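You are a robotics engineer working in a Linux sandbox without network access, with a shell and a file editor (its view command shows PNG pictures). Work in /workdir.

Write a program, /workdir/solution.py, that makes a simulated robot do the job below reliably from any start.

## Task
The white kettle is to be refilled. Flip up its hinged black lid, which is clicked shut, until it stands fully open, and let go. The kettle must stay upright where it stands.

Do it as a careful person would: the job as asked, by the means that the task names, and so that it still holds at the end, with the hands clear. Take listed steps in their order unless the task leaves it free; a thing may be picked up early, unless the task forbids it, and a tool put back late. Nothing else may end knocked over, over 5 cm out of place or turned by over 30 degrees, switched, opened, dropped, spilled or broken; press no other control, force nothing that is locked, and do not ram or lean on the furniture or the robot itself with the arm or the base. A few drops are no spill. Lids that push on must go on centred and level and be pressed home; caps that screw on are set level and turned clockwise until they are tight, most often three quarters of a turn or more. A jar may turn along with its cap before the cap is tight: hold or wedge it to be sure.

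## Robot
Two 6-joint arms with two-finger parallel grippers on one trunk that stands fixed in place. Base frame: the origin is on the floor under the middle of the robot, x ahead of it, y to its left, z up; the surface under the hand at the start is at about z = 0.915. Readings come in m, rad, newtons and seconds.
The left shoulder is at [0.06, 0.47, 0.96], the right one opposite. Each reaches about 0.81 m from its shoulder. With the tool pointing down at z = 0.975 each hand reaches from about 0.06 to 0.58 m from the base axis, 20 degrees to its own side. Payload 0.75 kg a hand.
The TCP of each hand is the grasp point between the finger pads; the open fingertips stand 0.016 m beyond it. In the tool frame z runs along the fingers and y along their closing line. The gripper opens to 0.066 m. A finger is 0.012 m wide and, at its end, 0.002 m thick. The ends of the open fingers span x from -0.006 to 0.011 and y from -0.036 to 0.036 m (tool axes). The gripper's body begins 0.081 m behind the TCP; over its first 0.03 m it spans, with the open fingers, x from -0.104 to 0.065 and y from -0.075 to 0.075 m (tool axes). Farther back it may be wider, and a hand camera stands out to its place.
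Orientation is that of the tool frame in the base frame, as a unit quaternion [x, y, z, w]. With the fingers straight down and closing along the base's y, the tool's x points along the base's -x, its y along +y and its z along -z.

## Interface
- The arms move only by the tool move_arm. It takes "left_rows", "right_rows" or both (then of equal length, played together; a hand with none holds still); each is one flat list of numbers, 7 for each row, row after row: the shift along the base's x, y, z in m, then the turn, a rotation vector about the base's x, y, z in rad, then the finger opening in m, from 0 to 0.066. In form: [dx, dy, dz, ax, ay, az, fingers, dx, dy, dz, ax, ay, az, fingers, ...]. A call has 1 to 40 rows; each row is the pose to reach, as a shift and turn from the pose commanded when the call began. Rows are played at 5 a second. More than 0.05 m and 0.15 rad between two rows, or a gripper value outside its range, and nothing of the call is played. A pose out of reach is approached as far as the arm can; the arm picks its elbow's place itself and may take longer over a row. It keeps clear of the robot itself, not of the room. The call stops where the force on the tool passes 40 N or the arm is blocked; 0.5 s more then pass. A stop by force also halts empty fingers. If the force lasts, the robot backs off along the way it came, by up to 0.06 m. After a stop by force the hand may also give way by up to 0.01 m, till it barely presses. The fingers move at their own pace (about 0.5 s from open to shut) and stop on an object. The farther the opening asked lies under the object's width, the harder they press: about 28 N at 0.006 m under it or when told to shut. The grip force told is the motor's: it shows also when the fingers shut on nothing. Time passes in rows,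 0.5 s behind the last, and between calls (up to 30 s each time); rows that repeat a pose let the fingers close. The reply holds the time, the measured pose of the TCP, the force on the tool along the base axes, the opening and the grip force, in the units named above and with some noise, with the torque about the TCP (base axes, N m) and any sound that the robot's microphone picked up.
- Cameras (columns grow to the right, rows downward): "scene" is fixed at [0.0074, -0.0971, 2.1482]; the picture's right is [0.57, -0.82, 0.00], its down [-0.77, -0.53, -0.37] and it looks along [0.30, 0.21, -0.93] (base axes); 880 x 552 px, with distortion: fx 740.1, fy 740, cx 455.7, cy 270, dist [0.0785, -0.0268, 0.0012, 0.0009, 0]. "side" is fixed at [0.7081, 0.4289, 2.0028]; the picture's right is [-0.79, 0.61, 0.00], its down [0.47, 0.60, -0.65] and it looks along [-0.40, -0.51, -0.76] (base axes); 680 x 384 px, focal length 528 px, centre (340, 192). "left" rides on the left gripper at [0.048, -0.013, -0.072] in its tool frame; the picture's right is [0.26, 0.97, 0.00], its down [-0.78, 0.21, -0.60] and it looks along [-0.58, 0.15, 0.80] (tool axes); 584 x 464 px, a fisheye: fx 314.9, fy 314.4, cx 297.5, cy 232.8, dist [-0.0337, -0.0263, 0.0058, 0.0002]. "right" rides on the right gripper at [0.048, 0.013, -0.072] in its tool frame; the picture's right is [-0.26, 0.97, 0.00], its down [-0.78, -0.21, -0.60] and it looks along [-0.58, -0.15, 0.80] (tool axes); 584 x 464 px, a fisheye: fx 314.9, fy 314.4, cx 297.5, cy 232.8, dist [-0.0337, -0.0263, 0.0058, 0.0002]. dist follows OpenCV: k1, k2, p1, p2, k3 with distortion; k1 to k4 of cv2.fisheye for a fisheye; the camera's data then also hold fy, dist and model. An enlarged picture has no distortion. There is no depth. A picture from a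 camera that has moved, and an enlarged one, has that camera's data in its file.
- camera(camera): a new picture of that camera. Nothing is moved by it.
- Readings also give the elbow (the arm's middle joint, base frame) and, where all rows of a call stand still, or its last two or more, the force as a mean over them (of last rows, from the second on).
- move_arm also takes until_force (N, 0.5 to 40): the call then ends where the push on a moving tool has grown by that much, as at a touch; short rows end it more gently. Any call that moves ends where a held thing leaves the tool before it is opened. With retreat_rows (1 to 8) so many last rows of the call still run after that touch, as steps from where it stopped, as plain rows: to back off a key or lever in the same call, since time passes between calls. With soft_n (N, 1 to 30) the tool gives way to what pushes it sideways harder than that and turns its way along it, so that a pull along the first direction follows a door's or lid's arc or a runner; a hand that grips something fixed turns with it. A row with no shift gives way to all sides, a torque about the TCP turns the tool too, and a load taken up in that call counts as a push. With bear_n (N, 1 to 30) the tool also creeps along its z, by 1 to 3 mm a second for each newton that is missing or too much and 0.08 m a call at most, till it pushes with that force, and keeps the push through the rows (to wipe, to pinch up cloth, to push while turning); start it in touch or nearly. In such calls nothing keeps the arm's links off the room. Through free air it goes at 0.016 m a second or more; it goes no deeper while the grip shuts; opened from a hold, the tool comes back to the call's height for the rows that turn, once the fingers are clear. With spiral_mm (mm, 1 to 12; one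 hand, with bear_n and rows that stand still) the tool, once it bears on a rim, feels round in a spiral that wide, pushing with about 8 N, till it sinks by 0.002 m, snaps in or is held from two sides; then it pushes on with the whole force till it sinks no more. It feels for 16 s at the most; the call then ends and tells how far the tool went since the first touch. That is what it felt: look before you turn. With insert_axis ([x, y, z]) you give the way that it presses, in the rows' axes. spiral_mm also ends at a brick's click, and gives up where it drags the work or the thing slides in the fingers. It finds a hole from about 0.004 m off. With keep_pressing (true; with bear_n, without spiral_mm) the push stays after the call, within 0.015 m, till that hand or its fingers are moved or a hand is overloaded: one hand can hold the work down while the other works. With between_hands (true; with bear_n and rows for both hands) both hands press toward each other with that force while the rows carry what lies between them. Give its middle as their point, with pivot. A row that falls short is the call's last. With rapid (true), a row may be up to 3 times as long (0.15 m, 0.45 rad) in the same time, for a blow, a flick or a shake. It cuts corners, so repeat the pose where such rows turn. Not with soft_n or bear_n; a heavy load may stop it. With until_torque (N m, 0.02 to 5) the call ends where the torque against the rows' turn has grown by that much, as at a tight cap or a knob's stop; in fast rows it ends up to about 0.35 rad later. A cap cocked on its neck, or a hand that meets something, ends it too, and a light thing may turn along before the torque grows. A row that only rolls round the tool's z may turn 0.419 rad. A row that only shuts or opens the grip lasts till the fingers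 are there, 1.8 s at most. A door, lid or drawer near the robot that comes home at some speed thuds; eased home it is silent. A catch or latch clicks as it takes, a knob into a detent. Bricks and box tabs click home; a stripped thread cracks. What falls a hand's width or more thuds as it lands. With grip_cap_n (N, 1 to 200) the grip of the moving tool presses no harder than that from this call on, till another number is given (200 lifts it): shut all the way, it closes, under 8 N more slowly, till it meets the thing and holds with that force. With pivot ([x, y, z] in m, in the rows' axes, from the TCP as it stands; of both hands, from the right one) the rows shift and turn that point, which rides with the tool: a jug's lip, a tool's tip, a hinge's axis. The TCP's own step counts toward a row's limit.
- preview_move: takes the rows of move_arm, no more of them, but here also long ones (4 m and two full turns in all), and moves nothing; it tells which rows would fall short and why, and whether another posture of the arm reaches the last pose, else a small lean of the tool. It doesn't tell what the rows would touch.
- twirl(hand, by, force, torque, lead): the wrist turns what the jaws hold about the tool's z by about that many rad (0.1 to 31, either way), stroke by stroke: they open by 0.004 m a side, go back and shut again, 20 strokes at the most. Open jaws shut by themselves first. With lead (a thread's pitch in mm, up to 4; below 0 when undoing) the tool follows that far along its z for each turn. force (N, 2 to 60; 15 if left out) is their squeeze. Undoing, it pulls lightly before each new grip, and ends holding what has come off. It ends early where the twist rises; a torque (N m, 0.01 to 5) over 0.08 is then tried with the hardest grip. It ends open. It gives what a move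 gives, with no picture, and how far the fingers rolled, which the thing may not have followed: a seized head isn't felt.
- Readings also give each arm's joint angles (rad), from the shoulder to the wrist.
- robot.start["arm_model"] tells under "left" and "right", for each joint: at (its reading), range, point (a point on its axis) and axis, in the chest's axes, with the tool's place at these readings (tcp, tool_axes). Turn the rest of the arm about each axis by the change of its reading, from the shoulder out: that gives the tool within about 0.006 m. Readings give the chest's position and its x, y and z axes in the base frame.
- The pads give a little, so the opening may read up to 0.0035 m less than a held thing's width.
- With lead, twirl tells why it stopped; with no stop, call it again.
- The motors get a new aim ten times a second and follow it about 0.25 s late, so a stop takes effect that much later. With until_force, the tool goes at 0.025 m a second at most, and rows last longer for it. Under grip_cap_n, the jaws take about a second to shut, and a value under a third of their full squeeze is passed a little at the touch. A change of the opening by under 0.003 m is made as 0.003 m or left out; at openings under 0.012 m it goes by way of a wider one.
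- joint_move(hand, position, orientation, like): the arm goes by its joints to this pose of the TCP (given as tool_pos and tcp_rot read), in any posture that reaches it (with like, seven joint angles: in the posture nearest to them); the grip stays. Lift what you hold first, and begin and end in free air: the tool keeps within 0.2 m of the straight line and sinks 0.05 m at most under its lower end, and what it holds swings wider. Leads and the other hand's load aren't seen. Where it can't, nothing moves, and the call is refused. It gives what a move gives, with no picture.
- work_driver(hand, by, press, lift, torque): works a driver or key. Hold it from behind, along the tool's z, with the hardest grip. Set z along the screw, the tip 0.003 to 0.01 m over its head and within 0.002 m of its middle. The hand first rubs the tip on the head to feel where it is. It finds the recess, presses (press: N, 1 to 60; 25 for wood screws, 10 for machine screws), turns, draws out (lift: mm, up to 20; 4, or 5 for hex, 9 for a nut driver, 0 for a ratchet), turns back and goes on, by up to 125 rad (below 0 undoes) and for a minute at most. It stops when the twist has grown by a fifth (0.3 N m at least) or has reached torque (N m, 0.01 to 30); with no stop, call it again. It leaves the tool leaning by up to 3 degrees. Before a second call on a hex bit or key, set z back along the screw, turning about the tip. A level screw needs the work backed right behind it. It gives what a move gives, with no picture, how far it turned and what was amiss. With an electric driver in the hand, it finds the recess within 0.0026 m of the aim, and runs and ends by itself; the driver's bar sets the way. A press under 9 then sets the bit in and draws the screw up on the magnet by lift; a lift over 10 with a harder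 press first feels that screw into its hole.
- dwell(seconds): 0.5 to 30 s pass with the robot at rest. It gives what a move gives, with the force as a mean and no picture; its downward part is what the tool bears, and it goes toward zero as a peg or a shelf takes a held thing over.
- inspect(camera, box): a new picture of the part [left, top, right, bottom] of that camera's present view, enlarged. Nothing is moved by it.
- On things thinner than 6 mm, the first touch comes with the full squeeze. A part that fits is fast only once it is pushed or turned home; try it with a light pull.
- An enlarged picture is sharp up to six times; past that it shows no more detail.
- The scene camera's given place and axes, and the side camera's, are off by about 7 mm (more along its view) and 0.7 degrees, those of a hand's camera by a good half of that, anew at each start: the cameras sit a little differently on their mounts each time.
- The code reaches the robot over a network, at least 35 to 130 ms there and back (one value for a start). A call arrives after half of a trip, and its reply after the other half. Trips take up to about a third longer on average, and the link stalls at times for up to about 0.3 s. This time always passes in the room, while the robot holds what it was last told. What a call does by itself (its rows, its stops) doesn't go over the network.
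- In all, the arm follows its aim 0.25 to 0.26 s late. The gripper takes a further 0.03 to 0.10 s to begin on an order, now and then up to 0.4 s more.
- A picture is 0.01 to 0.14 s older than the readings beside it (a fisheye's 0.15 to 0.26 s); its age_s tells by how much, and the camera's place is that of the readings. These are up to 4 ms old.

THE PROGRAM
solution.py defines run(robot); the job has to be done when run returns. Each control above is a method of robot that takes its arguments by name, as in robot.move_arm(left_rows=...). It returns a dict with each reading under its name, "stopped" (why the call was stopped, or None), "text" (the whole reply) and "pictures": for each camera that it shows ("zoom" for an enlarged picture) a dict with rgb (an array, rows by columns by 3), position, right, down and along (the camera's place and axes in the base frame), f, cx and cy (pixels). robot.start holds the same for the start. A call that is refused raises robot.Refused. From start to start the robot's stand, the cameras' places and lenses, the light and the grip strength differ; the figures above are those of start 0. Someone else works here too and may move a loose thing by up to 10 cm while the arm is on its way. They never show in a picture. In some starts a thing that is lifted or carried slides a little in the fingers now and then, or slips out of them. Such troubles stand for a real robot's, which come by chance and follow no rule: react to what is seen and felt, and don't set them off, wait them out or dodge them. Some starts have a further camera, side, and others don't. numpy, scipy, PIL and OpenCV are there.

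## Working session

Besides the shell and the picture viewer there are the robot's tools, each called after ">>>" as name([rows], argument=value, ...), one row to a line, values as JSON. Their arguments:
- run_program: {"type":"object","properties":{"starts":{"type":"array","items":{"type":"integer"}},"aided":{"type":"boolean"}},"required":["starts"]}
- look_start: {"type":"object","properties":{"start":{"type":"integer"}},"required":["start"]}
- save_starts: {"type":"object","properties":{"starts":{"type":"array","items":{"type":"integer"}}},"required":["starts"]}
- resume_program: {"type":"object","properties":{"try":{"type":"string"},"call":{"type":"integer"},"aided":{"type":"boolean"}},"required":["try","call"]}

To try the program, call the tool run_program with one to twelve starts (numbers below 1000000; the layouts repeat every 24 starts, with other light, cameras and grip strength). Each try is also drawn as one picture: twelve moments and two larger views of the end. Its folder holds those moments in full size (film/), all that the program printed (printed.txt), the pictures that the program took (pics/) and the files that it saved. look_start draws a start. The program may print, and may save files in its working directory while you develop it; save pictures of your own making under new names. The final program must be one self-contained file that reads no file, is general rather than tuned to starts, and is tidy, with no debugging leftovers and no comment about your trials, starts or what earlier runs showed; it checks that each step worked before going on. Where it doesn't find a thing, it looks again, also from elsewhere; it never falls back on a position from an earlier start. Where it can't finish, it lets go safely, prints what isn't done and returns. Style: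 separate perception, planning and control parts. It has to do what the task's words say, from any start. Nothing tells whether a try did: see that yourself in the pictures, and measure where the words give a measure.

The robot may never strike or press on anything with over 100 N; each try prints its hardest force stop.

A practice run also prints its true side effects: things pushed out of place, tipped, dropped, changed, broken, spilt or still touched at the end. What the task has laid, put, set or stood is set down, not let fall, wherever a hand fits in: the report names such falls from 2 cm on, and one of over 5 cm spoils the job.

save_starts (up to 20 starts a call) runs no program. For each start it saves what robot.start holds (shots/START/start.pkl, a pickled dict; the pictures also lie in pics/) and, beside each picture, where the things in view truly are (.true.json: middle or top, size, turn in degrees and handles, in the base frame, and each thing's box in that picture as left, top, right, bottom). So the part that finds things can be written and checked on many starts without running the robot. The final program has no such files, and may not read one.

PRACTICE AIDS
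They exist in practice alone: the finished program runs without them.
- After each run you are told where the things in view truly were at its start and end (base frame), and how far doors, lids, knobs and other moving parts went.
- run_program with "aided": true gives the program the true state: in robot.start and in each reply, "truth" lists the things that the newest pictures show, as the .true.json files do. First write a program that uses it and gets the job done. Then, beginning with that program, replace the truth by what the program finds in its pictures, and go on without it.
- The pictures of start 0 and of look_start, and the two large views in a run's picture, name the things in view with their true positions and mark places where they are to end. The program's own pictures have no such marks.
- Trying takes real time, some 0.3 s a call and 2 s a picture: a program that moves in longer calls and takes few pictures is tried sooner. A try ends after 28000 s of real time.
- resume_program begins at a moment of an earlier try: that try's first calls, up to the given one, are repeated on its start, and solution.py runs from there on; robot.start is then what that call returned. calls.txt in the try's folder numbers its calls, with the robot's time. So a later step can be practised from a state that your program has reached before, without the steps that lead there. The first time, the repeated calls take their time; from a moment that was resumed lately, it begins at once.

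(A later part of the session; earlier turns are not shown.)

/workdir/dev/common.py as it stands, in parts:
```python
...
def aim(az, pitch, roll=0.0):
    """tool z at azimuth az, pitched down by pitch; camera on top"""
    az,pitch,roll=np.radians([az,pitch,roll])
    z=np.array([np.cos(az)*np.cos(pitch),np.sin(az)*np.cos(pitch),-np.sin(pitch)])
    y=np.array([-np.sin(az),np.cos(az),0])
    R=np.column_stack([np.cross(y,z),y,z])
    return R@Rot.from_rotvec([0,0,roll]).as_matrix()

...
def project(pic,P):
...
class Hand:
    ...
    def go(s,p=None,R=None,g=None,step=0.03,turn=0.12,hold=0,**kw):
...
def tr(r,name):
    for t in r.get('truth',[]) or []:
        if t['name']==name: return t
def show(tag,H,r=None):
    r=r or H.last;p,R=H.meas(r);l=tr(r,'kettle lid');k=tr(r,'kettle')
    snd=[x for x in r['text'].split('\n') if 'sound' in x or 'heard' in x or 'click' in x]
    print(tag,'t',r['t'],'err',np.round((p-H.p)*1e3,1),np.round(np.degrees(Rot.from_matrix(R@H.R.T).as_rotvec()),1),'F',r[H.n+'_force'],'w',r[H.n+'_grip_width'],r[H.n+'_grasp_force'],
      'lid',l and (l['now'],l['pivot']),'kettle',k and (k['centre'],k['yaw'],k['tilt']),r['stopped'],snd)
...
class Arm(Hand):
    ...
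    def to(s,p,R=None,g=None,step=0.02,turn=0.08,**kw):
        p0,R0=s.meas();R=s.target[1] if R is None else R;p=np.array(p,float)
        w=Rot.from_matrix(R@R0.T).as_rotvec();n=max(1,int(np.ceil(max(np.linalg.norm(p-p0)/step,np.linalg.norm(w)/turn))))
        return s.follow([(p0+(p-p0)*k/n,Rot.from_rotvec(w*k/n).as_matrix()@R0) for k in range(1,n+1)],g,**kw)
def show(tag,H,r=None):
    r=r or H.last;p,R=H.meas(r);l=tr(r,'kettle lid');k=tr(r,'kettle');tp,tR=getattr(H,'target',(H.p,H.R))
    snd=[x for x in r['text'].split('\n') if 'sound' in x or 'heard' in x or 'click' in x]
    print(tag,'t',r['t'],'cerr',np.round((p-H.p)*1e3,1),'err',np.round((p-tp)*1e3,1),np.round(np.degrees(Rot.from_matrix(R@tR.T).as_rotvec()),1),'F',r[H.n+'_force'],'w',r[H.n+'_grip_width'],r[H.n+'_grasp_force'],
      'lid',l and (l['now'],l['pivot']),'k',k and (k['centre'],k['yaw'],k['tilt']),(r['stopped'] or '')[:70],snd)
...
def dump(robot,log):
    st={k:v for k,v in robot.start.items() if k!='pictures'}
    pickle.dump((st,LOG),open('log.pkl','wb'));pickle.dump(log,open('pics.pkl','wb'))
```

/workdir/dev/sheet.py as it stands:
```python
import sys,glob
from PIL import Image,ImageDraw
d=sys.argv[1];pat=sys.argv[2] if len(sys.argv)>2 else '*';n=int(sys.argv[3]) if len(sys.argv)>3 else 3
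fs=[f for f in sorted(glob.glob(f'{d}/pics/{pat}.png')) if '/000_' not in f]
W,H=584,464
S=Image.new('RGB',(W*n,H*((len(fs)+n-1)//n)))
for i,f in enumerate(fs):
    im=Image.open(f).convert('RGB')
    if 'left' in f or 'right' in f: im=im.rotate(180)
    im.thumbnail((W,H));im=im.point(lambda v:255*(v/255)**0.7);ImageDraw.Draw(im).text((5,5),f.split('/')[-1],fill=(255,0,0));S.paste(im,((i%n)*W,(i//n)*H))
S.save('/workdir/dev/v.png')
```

>>> resume_program(try="runs/007_start2", call=31, aided=true)

```text
start 2: the program ran to its end; ended at 51 s after 3 calls; force stops 0; side effects: none; picture: runs/009_start2/film.png
truly, at the start (base frame, m): kettle lid middle [0.439, -0.017, 1.114], turned to -0.0 degrees (shut 0.0, open 82.0); slice of bread middle [0.371, 0.5, 0.922]; slice of bread middle [0.371, 0.36, 0.922]; toaster browning dial middle [0.521, 0.47, 0.953], turned to 100.0 degrees (shut 0.0, open 250.0); dispenser tap middle [0.555, -0.65, 1.114], turned to 0.0 degrees (shut 0.0, open 50.0); toaster cancel button middle [0.525, 0.53, 0.953], slid to -0.0 (shut 0.0, open 0.002); cereal dispenser knob middle [0.551, -0.3, 1.067], turned to -0.0 degrees (shut 0.0, open 360.0); toaster lever middle [0.631, 0.5, 1.041], slid to -0.0 (shut 0.0, open 0.076); toaster middle [0.662, 0.5, 1.01], turned -90.0 degrees; cereal dispenser middle [0.64, -0.3, 1.1], turned -90.0 degrees; iced tea dispenser middle [0.658, -0.65, 1.079], turned -90.0 degrees; dispenser lid middle [0.68, -0.65, 1.258], turned 90.0 degrees
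truly, at the end (base frame, m): kettle lid middle [0.441, -0.02, 1.117], turned to 2.8 degrees (shut 0.0, open 82.0); kettle middle [0.44, 0.008, 1.013], turned 93.0 degrees; dispenser tap middle [0.555, -0.65, 1.114], turned to 0.0 degrees (shut 0.0, open 50.0); cereal dispenser knob middle [0.551, -0.3, 1.067], turned to -0.0 degrees (shut 0.0, open 360.0); kettle base middle [0.63, 0.138, 0.926], turned -90.0 degrees; cereal dispenser middle [0.64, -0.3, 1.1], turned -90.0 degrees; iced tea dispenser middle [0.658, -0.65, 1.079], turned -90.0 degrees; dispenser lid middle [0.68, -0.65, 1.258], turned 90.0 degrees; slice of bread middle [0.371, 0.36, 0.922]
truly, parts that move: kettle lid turns from 0 (shut) to 82 (open) degrees: -0 at the start, -0 to 55.2 on the way, 2.8 at the end; toaster browning dial turns from 0 (shut) to 250 (open) degrees: 100 at the start, 100 to 100 on the way, 100 at the end; dispenser tap turns from 0 (shut) to 50 (open) degrees: 0 at the start, 0 to 0 on the way, 0 at the end; toaster cancel button slides from 0 (shut) to 2 (open) mm: -0 at the start, -0 to -0 on the way, -0 at the end; cereal dispenser knob turns from 0 (shut) to 360 (open) degrees: -0 at the start, -0 to -0 on the way, -0 at the end; toaster lever slides from 0 (shut) to 76 (open) mm: -0 at the start, -0 to -0 on the way, -0 at the end
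before {'name': 'kettle lid', 'centre': [0.439, 0.004, 1.161], 'handles': [[0.44, 0.015, 1.188]], 'moves': 'turns', 'axis': [-1.0, -0.05, 0.0], 'pivot': [0.438, 0.038, 1.114], 'now': 55.2, 'shut_open': [0.0, 82.0]} ['stopped', 'text', 't', 'left_tool_pos', 'left_tcp_rot', 'left_force', 'left_moment', 'left_grip_width', 'left_grasp_force', 'left_joint angles', 'left_elbow', 'right_tool_pos', 'right_tcp_rot', 'right_force', 'right_moment', 'right_grip_width', 'right_grasp_force', 'right_joint angles', 'right_elbow', "left joints allow a turn about the tool's z of", 'chest position', 'chest axes', 'truth', 'pictures', 'arm_model']
2.8
2.8
2.8
```

>>> resume_program(try="runs/007_start2", call=35, aided=true)

```text
start 2: the program ran to its end; ended at 58 s after 3 calls; force stops 0; side effects: none; picture: runs/010_start2/film.png
truly, at the start (base frame, m): kettle lid middle [0.439, -0.017, 1.114], turned to -0.0 degrees (shut 0.0, open 82.0); slice of bread middle [0.371, 0.5, 0.922]; slice of bread middle [0.371, 0.36, 0.922]; toaster browning dial middle [0.521, 0.47, 0.953], turned to 100.0 degrees (shut 0.0, open 250.0); dispenser tap middle [0.555, -0.65, 1.114], turned to 0.0 degrees (shut 0.0, open 50.0); toaster cancel button middle [0.525, 0.53, 0.953], slid to -0.0 (shut 0.0, open 0.002); cereal dispenser knob middle [0.551, -0.3, 1.067], turned to -0.0 degrees (shut 0.0, open 360.0); toaster lever middle [0.631, 0.5, 1.041], slid to -0.0 (shut 0.0, open 0.076); toaster middle [0.662, 0.5, 1.01], turned -90.0 degrees; cereal dispenser middle [0.64, -0.3, 1.1], turned -90.0 degrees; iced tea dispenser middle [0.658, -0.65, 1.079], turned -90.0 degrees; dispenser lid middle [0.68, -0.65, 1.258], turned 90.0 degrees
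truly, at the end (base frame, m): kettle lid middle [0.441, -0.02, 1.117], turned to 2.8 degrees (shut 0.0, open 82.0); kettle middle [0.44, 0.008, 1.013], turned 93.0 degrees; kettle switch middle [0.535, 0.036, 0.937], turned to 0.0 degrees (shut 0.0, open 14.0); dispenser tap middle [0.555, -0.65, 1.114], turned to 0.0 degrees (shut 0.0, open 50.0); cereal dispenser knob middle [0.551, -0.3, 1.067], turned to -0.0 degrees (shut 0.0, open 360.0); kettle base middle [0.63, 0.138, 0.926], turned -90.0 degrees; cereal dispenser middle [0.64, -0.3, 1.1], turned -90.0 degrees; iced tea dispenser middle [0.658, -0.65, 1.079], turned -90.0 degrees; dispenser lid middle [0.68, -0.65, 1.258], turned 90.0 degrees; slice of bread middle [0.371, 0.36, 0.922]
truly, parts that move: kettle lid turns from 0 (shut) to 82 (open) degrees: -0 at the start, -0 to 67 on the way, 2.8 at the end; toaster browning dial turns from 0 (shut) to 250 (open) degrees: 100 at the start, 100 to 100 on the way, 100 at the end; dispenser tap turns from 0 (shut) to 50 (open) degrees: 0 at the start, 0 to 0 on the way, 0 at the end; toaster cancel button slides from 0 (shut) to 2 (open) mm: -0 at the start, -0 to -0 on the way, -0 at the end; cereal dispenser knob turns from 0 (shut) to 360 (open) degrees: -0 at the start, -0 to -0 on the way, -0 at the end; toaster lever slides from 0 (shut) to 76 (open) mm: -0 at the start, -0 to -0 on the way, -0 at the end; kettle switch turns from 0 (shut) to 14 (open) degrees: 0 at the start, 0 to 0 on the way, 0 at the end
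before {'name': 'kettle lid', 'centre': [0.439, 0.015, 1.167], 'handles': [[0.439, 0.03, 1.191]], 'moves': 'turns', 'axis': [-1.0, -0.05, 0.0], 'pivot': [0.438, 0.038, 1.114], 'now': 67.0, 'shut_open': [0.0, 82.0]} ['stopped', 'text', 't', 'left_tool_pos', 'left_tcp_rot', 'left_force', 'left_moment', 'left_grip_width', 'left_grasp_force', 'left_joint angles', 'left_elbow', 'right_tool_pos', 'right_tcp_rot', 'right_force', 'right_moment', 'right_grip_width', 'right_grasp_force', 'right_joint angles', 'right_elbow', "left joints allow a turn about the tool's z of", 'chest position', 'chest axes', 'truth', 'pictures', 'arm_model']
2.8
2.8
2.8
```

>>> resume_program(try="runs/007_start2", call=36, aided=true)

```text
start 2: the program ran to its end; ended at 60 s after 3 calls; force stops 0; side effects: none; picture: runs/011_start2/film.png
truly, at the start (base frame, m): kettle lid middle [0.439, -0.017, 1.114], turned to -0.0 degrees (shut 0.0, open 82.0); slice of bread middle [0.371, 0.5, 0.922]; slice of bread middle [0.371, 0.36, 0.922]; toaster browning dial middle [0.521, 0.47, 0.953], turned to 100.0 degrees (shut 0.0, open 250.0); dispenser tap middle [0.555, -0.65, 1.114], turned to 0.0 degrees (shut 0.0, open 50.0); toaster cancel button middle [0.525, 0.53, 0.953], slid to -0.0 (shut 0.0, open 0.002); cereal dispenser knob middle [0.551, -0.3, 1.067], turned to -0.0 degrees (shut 0.0, open 360.0); toaster lever middle [0.631, 0.5, 1.041], slid to -0.0 (shut 0.0, open 0.076); toaster middle [0.662, 0.5, 1.01], turned -90.0 degrees; cereal dispenser middle [0.64, -0.3, 1.1], turned -90.0 degrees; iced tea dispenser middle [0.658, -0.65, 1.079], turned -90.0 degrees; dispenser lid middle [0.68, -0.65, 1.258], turned 90.0 degrees
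truly, at the end (base frame, m): kettle lid middle [0.441, -0.02, 1.117], turned to 2.8 degrees (shut 0.0, open 82.0); kettle middle [0.44, 0.008, 1.013], turned 93.0 degrees; kettle switch middle [0.535, 0.036, 0.937], turned to 0.0 degrees (shut 0.0, open 14.0); dispenser tap middle [0.555, -0.65, 1.114], turned to 0.0 degrees (shut 0.0, open 50.0); cereal dispenser knob middle [0.551, -0.3, 1.067], turned to -0.0 degrees (shut 0.0, open 360.0); kettle base middle [0.63, 0.138, 0.926], turned -90.0 degrees; cereal dispenser middle [0.64, -0.3, 1.1], turned -90.0 degrees; iced tea dispenser middle [0.658, -0.65, 1.079], turned -90.0 degrees; slice of bread middle [0.371, 0.36, 0.922]; dispenser lid middle [0.68, -0.65, 1.258], turned 90.0 degrees
truly, parts that move: kettle lid turns from 0 (shut) to 82 (open) degrees: -0 at the start, -0 to 71.9 on the way, 2.8 at the end; toaster browning dial turns from 0 (shut) to 250 (open) degrees: 100 at the start, 100 to 100 on the way, 100 at the end; dispenser tap turns from 0 (shut) to 50 (open) degrees: 0 at the start, 0 to 0 on the way, 0 at the end; toaster cancel button slides from 0 (shut) to 2 (open) mm: -0 at the start, -0 to -0 on the way, -0 at the end; cereal dispenser knob turns from 0 (shut) to 360 (open) degrees: -0 at the start, -0 to -0 on the way, -0 at the end; toaster lever slides from 0 (shut) to 76 (open) mm: -0 at the start, -0 to -0 on the way, -0 at the end; kettle switch turns from 0 (shut) to 14 (open) degrees: 0 at the start, 0 to 0 on the way, 0 at the end
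before {'name': 'kettle lid', 'centre': [0.439, 0.02, 1.169], 'handles': [[0.439, 0.037, 1.192]], 'moves': 'turns', 'axis': [-1.0, -0.05, 0.0], 'pivot': [0.438, 0.038, 1.114], 'now': 71.9, 'shut_open': [0.0, 82.0]} ['stopped', 'text', 't', 'left_tool_pos', 'left_tcp_rot', 'left_force', 'left_moment', 'left_grip_width', 'left_grasp_force', 'left_joint angles', 'left_elbow', 'right_tool_pos', 'right_tcp_rot', 'right_force', 'right_moment', 'right_grip_width', 'right_grasp_force', 'right_joint angles', 'right_elbow', "left joints allow a turn about the tool's z of", 'chest position', 'chest axes', 'truth', 'pictures', 'arm_model']
2.8
2.8
2.8
```

>>> resume_program(try="runs/007_start2", call=38, aided=true)

```text
start 2: the program ran to its end; ended at 62 s after 3 calls; force stops 0; side effects: none; picture: runs/012_start2/film.png
truly, at the start (base frame, m): kettle lid middle [0.439, -0.017, 1.114], turned to -0.0 degrees (shut 0.0, open 82.0); slice of bread middle [0.371, 0.5, 0.922]; slice of bread middle [0.371, 0.36, 0.922]; toaster browning dial middle [0.521, 0.47, 0.953], turned to 100.0 degrees (shut 0.0, open 250.0); dispenser tap middle [0.555, -0.65, 1.114], turned to 0.0 degrees (shut 0.0, open 50.0); toaster cancel button middle [0.525, 0.53, 0.953], slid to -0.0 (shut 0.0, open 0.002); cereal dispenser knob middle [0.551, -0.3, 1.067], turned to -0.0 degrees (shut 0.0, open 360.0); toaster lever middle [0.631, 0.5, 1.041], slid to -0.0 (shut 0.0, open 0.076); toaster middle [0.662, 0.5, 1.01], turned -90.0 degrees; cereal dispenser middle [0.64, -0.3, 1.1], turned -90.0 degrees; iced tea dispenser middle [0.658, -0.65, 1.079], turned -90.0 degrees; dispenser lid middle [0.68, -0.65, 1.258], turned 90.0 degrees
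truly, at the end (base frame, m): kettle lid middle [0.44, 0.025, 1.17], turned to 75.9 degrees (shut 0.0, open 82.0); kettle middle [0.441, 0.009, 1.013], turned 92.0 degrees; kettle switch middle [0.536, 0.037, 0.937], turned to 0.0 degrees (shut 0.0, open 14.0); dispenser tap middle [0.555, -0.65, 1.114], turned to 0.0 degrees (shut 0.0, open 50.0); cereal dispenser knob middle [0.551, -0.3, 1.067], turned to -0.0 degrees (shut 0.0, open 360.0); kettle base middle [0.63, 0.138, 0.926], turned -90.0 degrees; cereal dispenser middle [0.64, -0.3, 1.1], turned -90.0 degrees; slice of bread middle [0.371, 0.36, 0.922]; iced tea dispenser middle [0.658, -0.65, 1.079], turned -90.0 degrees; dispenser lid middle [0.68, -0.65, 1.258], turned 90.0 degrees
truly, parts that move: kettle lid turns from 0 (shut) to 82 (open) degrees: -0 at the start, -0 to 75.9 on the way, 75.9 at the end; toaster browning dial turns from 0 (shut) to 250 (open) degrees: 100 at the start, 100 to 100 on the way, 100 at the end; dispenser tap turns from 0 (shut) to 50 (open) degrees: 0 at the start, 0 to 0 on the way, 0 at the end; toaster cancel button slides from 0 (shut) to 2 (open) mm: -0 at the start, -0 to -0 on the way, -0 at the end; cereal dispenser knob turns from 0 (shut) to 360 (open) degrees: -0 at the start, -0 to -0 on the way, -0 at the end; toaster lever slides from 0 (shut) to 76 (open) mm: -0 at the start, -0 to -0 on the way, -0 at the end; kettle switch turns from 0 (shut) to 14 (open) degrees: 0 at the start, 0 to 0 on the way, 0 at the end
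before {'name': 'kettle lid', 'centre': [0.44, 0.025, 1.17], 'handles': [[0.439, 0.044, 1.192]], 'moves': 'turns', 'axis': [-1.0, -0.04, 0.0], 'pivot': [0.44, 0.039, 1.114], 'now': 75.9, 'shut_open': [0.0, 82.0]} ['stopped', 'text', 't', 'left_tool_pos', 'left_tcp_rot', 'left_force', 'left_moment', 'left_grip_width', 'left_grasp_force', 'left_joint angles', 'left_elbow', 'right_tool_pos', 'right_tcp_rot', 'right_force', 'right_moment', 'right_grip_width', 'right_grasp_force', 'right_joint angles', 'right_elbow', "left joints allow a turn about the tool's z of", 'chest position', 'chest axes', 'truth', 'pictures', 'arm_model']
75.9
75.9
75.9
```

```bash
cd /workdir; cat > dev/x6.py <<'E'
def run(robot):
    def sh(tag,r):
        l=tr(r,'kettle lid');k=tr(r,'kettle')
        print(tag,r['t'],r['left_tool_pos'],r['left_force'],r['left_grip_width'],r['left_grasp_force'],l['now'],l['pivot'],l['handles'],k['centre'],k['tilt'],k['yaw'],r['stopped'])
    sh('0',robot.start)
    for cap in (6,3,1.5,1):
        sh('cap%g'%cap,robot.move_arm(left_rows=[0,0,0,0,0,0,0.0]*3,grip_cap_n=cap))
    for i in range(10):
        sh('pull',robot.move_arm(left_rows=[0,0.001,0,0,0,0,0.0, 0,0.002,0,0,0,0,0.0]))
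    sh('open',robot.move_arm(left_rows=[0,0,0,0,0,0,0.04]*3))
    sh('dwell',robot.dwell(seconds=3))
E
cat dev/common.py dev/x6.py > solution.py
```

```text
(no output)
```

>>> resume_program(try="runs/007_start2", call=38, aided=true)

```text
start 2: the program ran to its end; ended at 78 s after 16 calls; force stops 0; side effects: none; picture: runs/013_start2/film.png
truly, at the start (base frame, m): kettle lid middle [0.439, -0.017, 1.114], turned to -0.0 degrees (shut 0.0, open 82.0); slice of bread middle [0.371, 0.5, 0.922]; slice of bread middle [0.371, 0.36, 0.922]; toaster browning dial middle [0.521, 0.47, 0.953], turned to 100.0 degrees (shut 0.0, open 250.0); dispenser tap middle [0.555, -0.65, 1.114], turned to 0.0 degrees (shut 0.0, open 50.0); toaster cancel button middle [0.525, 0.53, 0.953], slid to -0.0 (shut 0.0, open 0.002); cereal dispenser knob middle [0.551, -0.3, 1.067], turned to -0.0 degrees (shut 0.0, open 360.0); toaster lever middle [0.631, 0.5, 1.041], slid to -0.0 (shut 0.0, open 0.076); toaster middle [0.662, 0.5, 1.01], turned -90.0 degrees; cereal dispenser middle [0.64, -0.3, 1.1], turned -90.0 degrees; iced tea dispenser middle [0.658, -0.65, 1.079], turned -90.0 degrees; dispenser lid middle [0.68, -0.65, 1.258], turned 90.0 degrees
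truly, at the end (base frame, m): kettle lid middle [0.44, 0.031, 1.171], turned to 81.7 degrees (shut 0.0, open 82.0); kettle middle [0.441, 0.009, 1.013], turned 92.0 degrees; kettle switch middle [0.537, 0.037, 0.937], turned to 0.0 degrees (shut 0.0, open 14.0); dispenser tap middle [0.555, -0.65, 1.114], turned to 0.0 degrees (shut 0.0, open 50.0); cereal dispenser knob middle [0.551, -0.3, 1.067], turned to -0.0 degrees (shut 0.0, open 360.0); kettle base middle [0.63, 0.138, 0.926], turned -90.0 degrees; slice of bread middle [0.371, 0.36, 0.922]; cereal dispenser middle [0.64, -0.3, 1.1], turned -90.0 degrees; iced tea dispenser middle [0.658, -0.65, 1.079], turned -90.0 degrees; dispenser lid middle [0.68, -0.65, 1.258], turned 90.0 degrees
truly, parts that move: kettle lid turns from 0 (shut) to 82 (open) degrees: -0 at the start, -0 to 82 on the way, 81.7 at the end; toaster browning dial turns from 0 (shut) to 250 (open) degrees: 100 at the start, 100 to 100 on the way, 100 at the end; dispenser tap turns from 0 (shut) to 50 (open) degrees: 0 at the start, 0 to 0 on the way, 0 at the end; toaster cancel button slides from 0 (shut) to 2 (open) mm: -0 at the start, -0 to -0 on the way, -0 at the end; cereal dispenser knob turns from 0 (shut) to 360 (open) degrees: -0 at the start, -0 to -0 on the way, -0 at the end; toaster lever slides from 0 (shut) to 76 (open) mm: -0 at the start, -0 to -0 on the way, -0 at the end; kettle switch turns from 0 (shut) to 14 (open) degrees: 0 at the start, 0 to 0 on the way, 0 at the end
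9, 0.044, 1.192]] [0.441, 0.009, 1.013] 0 92.0 None
cap6 56.9 [0.4346, 0.0439, 1.1833] [6.7, -6.8, -3.2] 0.0234 6.3 76.2 [0.44, 0.039, 1.114] [[0.44, 0.044, 1.192]] [0.441, 0.009, 1.013] 0 92.0 None
cap3 58.1 [0.4357, 0.0445, 1.185] [12.8, -9.6, -1.4] 0.0236 3.0 76.6 [0.44, 0.039, 1.114] [[0.44, 0.045, 1.192]] [0.441, 0.009, 1.013] 0 92.0 None
cap1.5 59.3 [0.4358, 0.0448, 1.1851] [10.8, -8.7, -1.3] 0.0236 3.6 76.8 [0.44, 0.039, 1.114] [[0.44, 0.045, 1.192]] [0.441, 0.009, 1.013] 0 92.0 None
cap1 60.5 [0.4358, 0.045, 1.1852] [11.0, -7.4, -1.8] 0.0236 3.0 77.0 [0.44, 0.039, 1.114] [[0.44, 0.046, 1.192]] [0.441, 0.009, 1.013] 0 92.0 None
pull 62.1 [0.4358, 0.0469, 1.1855] [8.8, -7.5, -3.0] 0.0236 1.8 78.1 [0.44, 0.039, 1.114] [[0.44, 0.047, 1.191]] [0.441, 0.009, 1.013] 0 92.0 None
pull 63.1 [0.4361, 0.0478, 1.1859] [11.3, -9.1, -1.4] 0.0236 2.3 78.8 [0.44, 0.039, 1.114] [[0.44, 0.048, 1.191]] [0.441, 0.009, 1.013] 0 92.0 None
pull 64.1 [0.4363, 0.0503, 1.186] [17.1, -11.4, 0.5] 0.0236 3.1 80.7 [0.44, 0.039, 1.114] [[0.44, 0.051, 1.191]] [0.441, 0.009, 1.013] 0 92.0 None
pull 65.1 [0.4362, 0.052, 1.1859] [16.3, -12.0, 1.2] 0.0236 2.5 81.9 [0.44, 0.039, 1.114] [[0.439, 0.052, 1.191]] [0.441, 0.009, 1.013] 0 92.0 None
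pull 66.2 [0.4361, 0.0529, 1.1858] [17.2, -14.3, 2.1] 0.0237 2.8 82.0 [0.44, 0.039, 1.114] [[0.439, 0.052, 1.191]] [0.441, 0.009, 1.013] 0 92.0 None
pull 67.2 [0.436, 0.0544, 1.1861] [18.1, -13.9, 0.6] 0.0237 3.6 82.0 [0.44, 0.04, 1.114] [[0.439, 0.053, 1.191]] [0.441, 0.01, 1.013] 0 92.0 None
pull 68.2 [0.4357, 0.0564, 1.1861] [17.1, -14.3, 1.3] 0.0237 3.3 82.0 [0.44, 0.04, 1.114] [[0.439, 0.054, 1.191]] [0.441, 0.01, 1.013] 0 92.0 None
pull 69.2 [0.4358, 0.0584, 1.1861] [14.9, -13.2, 0.2] 0.0237 2.4 82.0 [0.44, 0.041, 1.114] [[0.439, 0.054, 1.191]] [0.441, 0.01, 1.013] 0 92.0 None
pull 71.3 [0.4366, 0.0643, 1.1907] [0.3, -0.1, 1.3] 0.0 8.4 81.7 [0.44, 0.039, 1.114] [[0.439, 0.052, 1.191]] [0.441, 0.009, 1.013] 0 92.0 stopped in row 2 (left hand): the held thing left the tool; the commanded pose is now the measured one
pull 72.3 [0.4367, 0.0647, 1.1905] [6.5, -6.4, 3.5] 0.0 9.0 81.7 [0.44, 0.039, 1.114] [[0.439, 0.052, 1.191]] [0.441, 0.009, 1.013] 0 92.0 None
open 74.2 [0.4368, 0.0647, 1.1908] [0.8, 0.2, 1.7] 0.04 0.2 81.7 [0.44, 0.039, 1.114] [[0.439, 0.052, 1.191]] [0.441, 0.009, 1.013] 0 92.0 None
dwell 77.8 [0.4369, 0.0647, 1.1907] [-0.3, -0.2, 0.4] 0.04 0.0 81.7 [0.44, 0.039, 1.114] [[0.439, 0.052, 1.191]] [0.441, 0.009, 1.013] 0 92.0 None
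```

```bash
cd /workdir; sed -n 1,40p runs/007_start2/printed.txt | grep -v "^left_\|^right_\| cerr " ; cat > dev/x7.py <<'E'
def look_pose(H,target,dist,az,elev,below=8):
    R=aim(az,elev-below+36)
    d=np.array([np.cos(np.radians(az))*np.cos(np.radians(elev)),np.sin(np.radians(az))*np.cos(np.radians(elev)),-np.sin(np.radians(elev))])
    cam=np.array(target)-d*dist
    return cam-R@np.array([0.048,0,-0.072]),R
def run(robot):
    lid=tr(robot.start,'kettle lid');k=np.array(lid['handles'][0]);c=k+[0,0.013,-0.08];log=[]
    def shot(n,box=None):
        log.append(robot.camera(camera=n))
        if box: log.append(robot.inspect(camera=n,box=box))
    u=project(robot.start['pictures']['scene'],c+[0,0.02,0])[0]
    log.append(robot.inspect(camera='scene',box=[int(u[0]-100),int(u[1]-80),int(u[0]+100),int(u[1]+80)]))
    for n,sg in (('left',1),('right',-1)):
        H=Arm(robot,n)
        H.to([0.33,0.40*sg,1.3],aim(0,30),step=0.035,turn=0.11)
        for g in (0.066,0.045,0.025,0.012):
            H.go(g=g,hold=4);shot(n);log[-1]['g']=H.last[n+'_grip_width']
        H.go(g=0.066,hold=2)
        for dist,az,el in ((0.3,-60,35),(0.24,-15,15),(0.22,-50,50),(0.3,-85,20)):
            p,R=look_pose(H,c,dist,az*sg,el);H.to(p,R,step=0.03,turn=0.1,hold=3);show('v',H);shot(n,[120,30,460,370])
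        H.to([0.3,0.35*sg,1.25],aim(0,80),step=0.03,turn=0.1)
    dump(robot,log)
E
cat dev/common.py dev/x7.py > solution.py
```

```text
t: 19.6
left joints allow a turn about the tool's z of: [2.618, -3.316]
chest position: [-0.0001, 0.0001, 0.9601]
chest axes: [[1.0, 0.0, 0.0002], [0.0, 1.0, -0.0001], [-0.0002, 0.0001, 1.0]]
```

>>> run_program(starts=[2], aided=true)

```text
start 2: the program ran to its end; ended at 60 s after 47 calls; force stops 0; side effects: none; picture: runs/014_start2/film.png
truly, at the start (base frame, m): kettle lid middle [0.439, -0.017, 1.114], turned to -0.0 degrees (shut 0.0, open 82.0); slice of bread middle [0.371, 0.5, 0.922]; slice of bread middle [0.371, 0.36, 0.922]; toaster browning dial middle [0.521, 0.47, 0.953], turned to 100.0 degrees (shut 0.0, open 250.0); dispenser tap middle [0.555, -0.65, 1.114], turned to 0.0 degrees (shut 0.0, open 50.0); toaster cancel button middle [0.525, 0.53, 0.953], slid to -0.0 (shut 0.0, open 0.002); cereal dispenser knob middle [0.551, -0.3, 1.067], turned to -0.0 degrees (shut 0.0, open 360.0); toaster lever middle [0.631, 0.5, 1.041], slid to -0.0 (shut 0.0, open 0.076); toaster middle [0.662, 0.5, 1.01], turned -90.0 degrees; cereal dispenser middle [0.64, -0.3, 1.1], turned -90.0 degrees; iced tea dispenser middle [0.658, -0.65, 1.079], turned -90.0 degrees; dispenser lid middle [0.68, -0.65, 1.258], turned 90.0 degrees
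truly, at the end (base frame, m): kettle lid middle [0.439, -0.017, 1.114], turned to -0.0 degrees (shut 0.0, open 82.0); cereal dispenser knob middle [0.551, -0.3, 1.067], turned to -0.0 degrees (shut 0.0, open 360.0); slice of bread middle [0.371, 0.36, 0.922]; slice of bread middle [0.371, 0.5, 0.922]; toaster browning dial middle [0.521, 0.47, 0.953], turned to 100.0 degrees (shut 0.0, open 250.0); cereal dispenser middle [0.64, -0.3, 1.1], turned -90.0 degrees; dispenser tap middle [0.555, -0.65, 1.114], turned to 0.0 degrees (shut 0.0, open 50.0); toaster lever middle [0.631, 0.5, 1.041], slid to -0.0 (shut 0.0, open 0.076); mug middle [0.657, -0.317, 1.514], turned -86.0 degrees
truly, parts that move: kettle lid turns from 0 (shut) to 82 (open) degrees: -0 at the start, -0 to -0 on the way, -0 at the end; toaster browning dial turns from 0 (shut) to 250 (open) degrees: 100 at the start, 100 to 100 on the way, 100 at the end; dispenser tap turns from 0 (shut) to 50 (open) degrees: 0 at the start, 0 to 0 on the way, 0 at the end; toaster cancel button slides from 0 (shut) to 2 (open) mm: -0 at the start, -0 to -0 on the way, -0 at the end; cereal dispenser knob turns from 0 (shut) to 360 (open) degrees: -0 at the start, -0 to -0 on the way, -0 at the end; toaster lever slides from 0 (shut) to 76 (open) mm: -0 at the start, -0 to -0 on the way, -0 at the end; kettle switch turns from 0 (shut) to 14 (open) degrees: -0 at the start, -0 to -0 on the way, -0 at the end; snack cupboard drawer slides from 0 (shut) to 420 (open) mm: 0 at the start, 0 to 0 on the way, 0 at the end
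v t 15.9 cerr [ 0.7  1.8 -3.2] err [-1.  -0.6  0.7] [-0.5 -0.2 -0.2] F [-10.8, 11.5, -12.2] w 0.0655 0.0 lid (-0.0, [0.44, 0.042, 1.114]) k ([0.44, 0.011, 1.013], 90.0, 0)  []
v t 19.2 cerr [-0.8  1.3 -2.2] err [-1.3 -0.9  2.4] [-0.3 -0.7  0.4] F [-3.3, 16.3, -7.2] w 0.0655 0.1 lid (-0.0, [0.44, 0.042, 1.114]) k ([0.44, 0.011, 1.013], 90.0, 0)  []
unreachable [0.37872504 0.03823984 1.15868481] 0.014995175790234948
unreachable [0.38890318 0.04089482 1.16508291] 0.03114337821808729
v t 22.6 cerr [-1.2 -2.2 -1.4] err [-15.1  17.7 -18.3] [-2.2 -1.5  0.1] F [-1.7, 2.2, 1.7] w 0.0655 0.1 lid (-0.0, [0.44, 0.042, 1.114]) k ([0.44, 0.011, 1.013], 90.0, 0)  []
v t 25.7 cerr [  5.5  -2.2 -13.8] err [ 0.7  0.9 -0.8] [-0.4  0.7 -0.2] F [16.2, -8.8, 5.7] w 0.0655 0.1 lid (-0.0, [0.44, 0.042, 1.114]) k ([0.44, 0.011, 1.013], 90.0, 0)  []
v t 46.1 cerr [-0.4 -0.7 -3.8] err [-1.7  1.8  0.3] [0.3 0.2 0.2] F [-11.4, -9.5, -13.7] w 0.066 0.0 lid (-0.0, [0.44, 0.042, 1.114]) k ([0.44, 0.011, 1.013], 90.0, 0)  []
v t 49.4 cerr [-1.6 -0.7 -4.4] err [-1.8  1.7  0.4] [-0.3 -0.5 -0.1] F [-1.7, -15.4, -6.7] w 0.066 0.0 lid (-0.0, [0.44, 0.042, 1.114]) k ([0.44, 0.011, 1.013], 90.0, 0)  []
unreachable [ 0.38890318 -0.08089482  1.16508291] 0.009824239056317992
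v t 52.7 cerr [-1.3  2.9 -4.3] err [-5.8 -4.3 -8.7] [ 0.5 -0.2 -0. ] F [-14.3, -15.5, -13.8] w 0.066 0.1 lid (-0.0, [0.44, 0.042, 1.114]) k ([0.44, 0.011, 1.013], 90.0, 0)  []
v t 55.8 cerr [ 3.9  2.3 -9.5] err [-1.2 -0.2  2.9] [0.4 0.  0.2] F [14.3, 6.6, 5.7] w 0.066 0.1 lid (-0.0, [0.44, 0.042, 1.114]) k ([0.44, 0.011, 1.013], 90.0, 0)  []
```

```bash
cd /workdir; d=$(ls -d runs/* | tail -1); python3 dev/sheet.py $d '*[ft]t' 4
```

```text
(no output)
```

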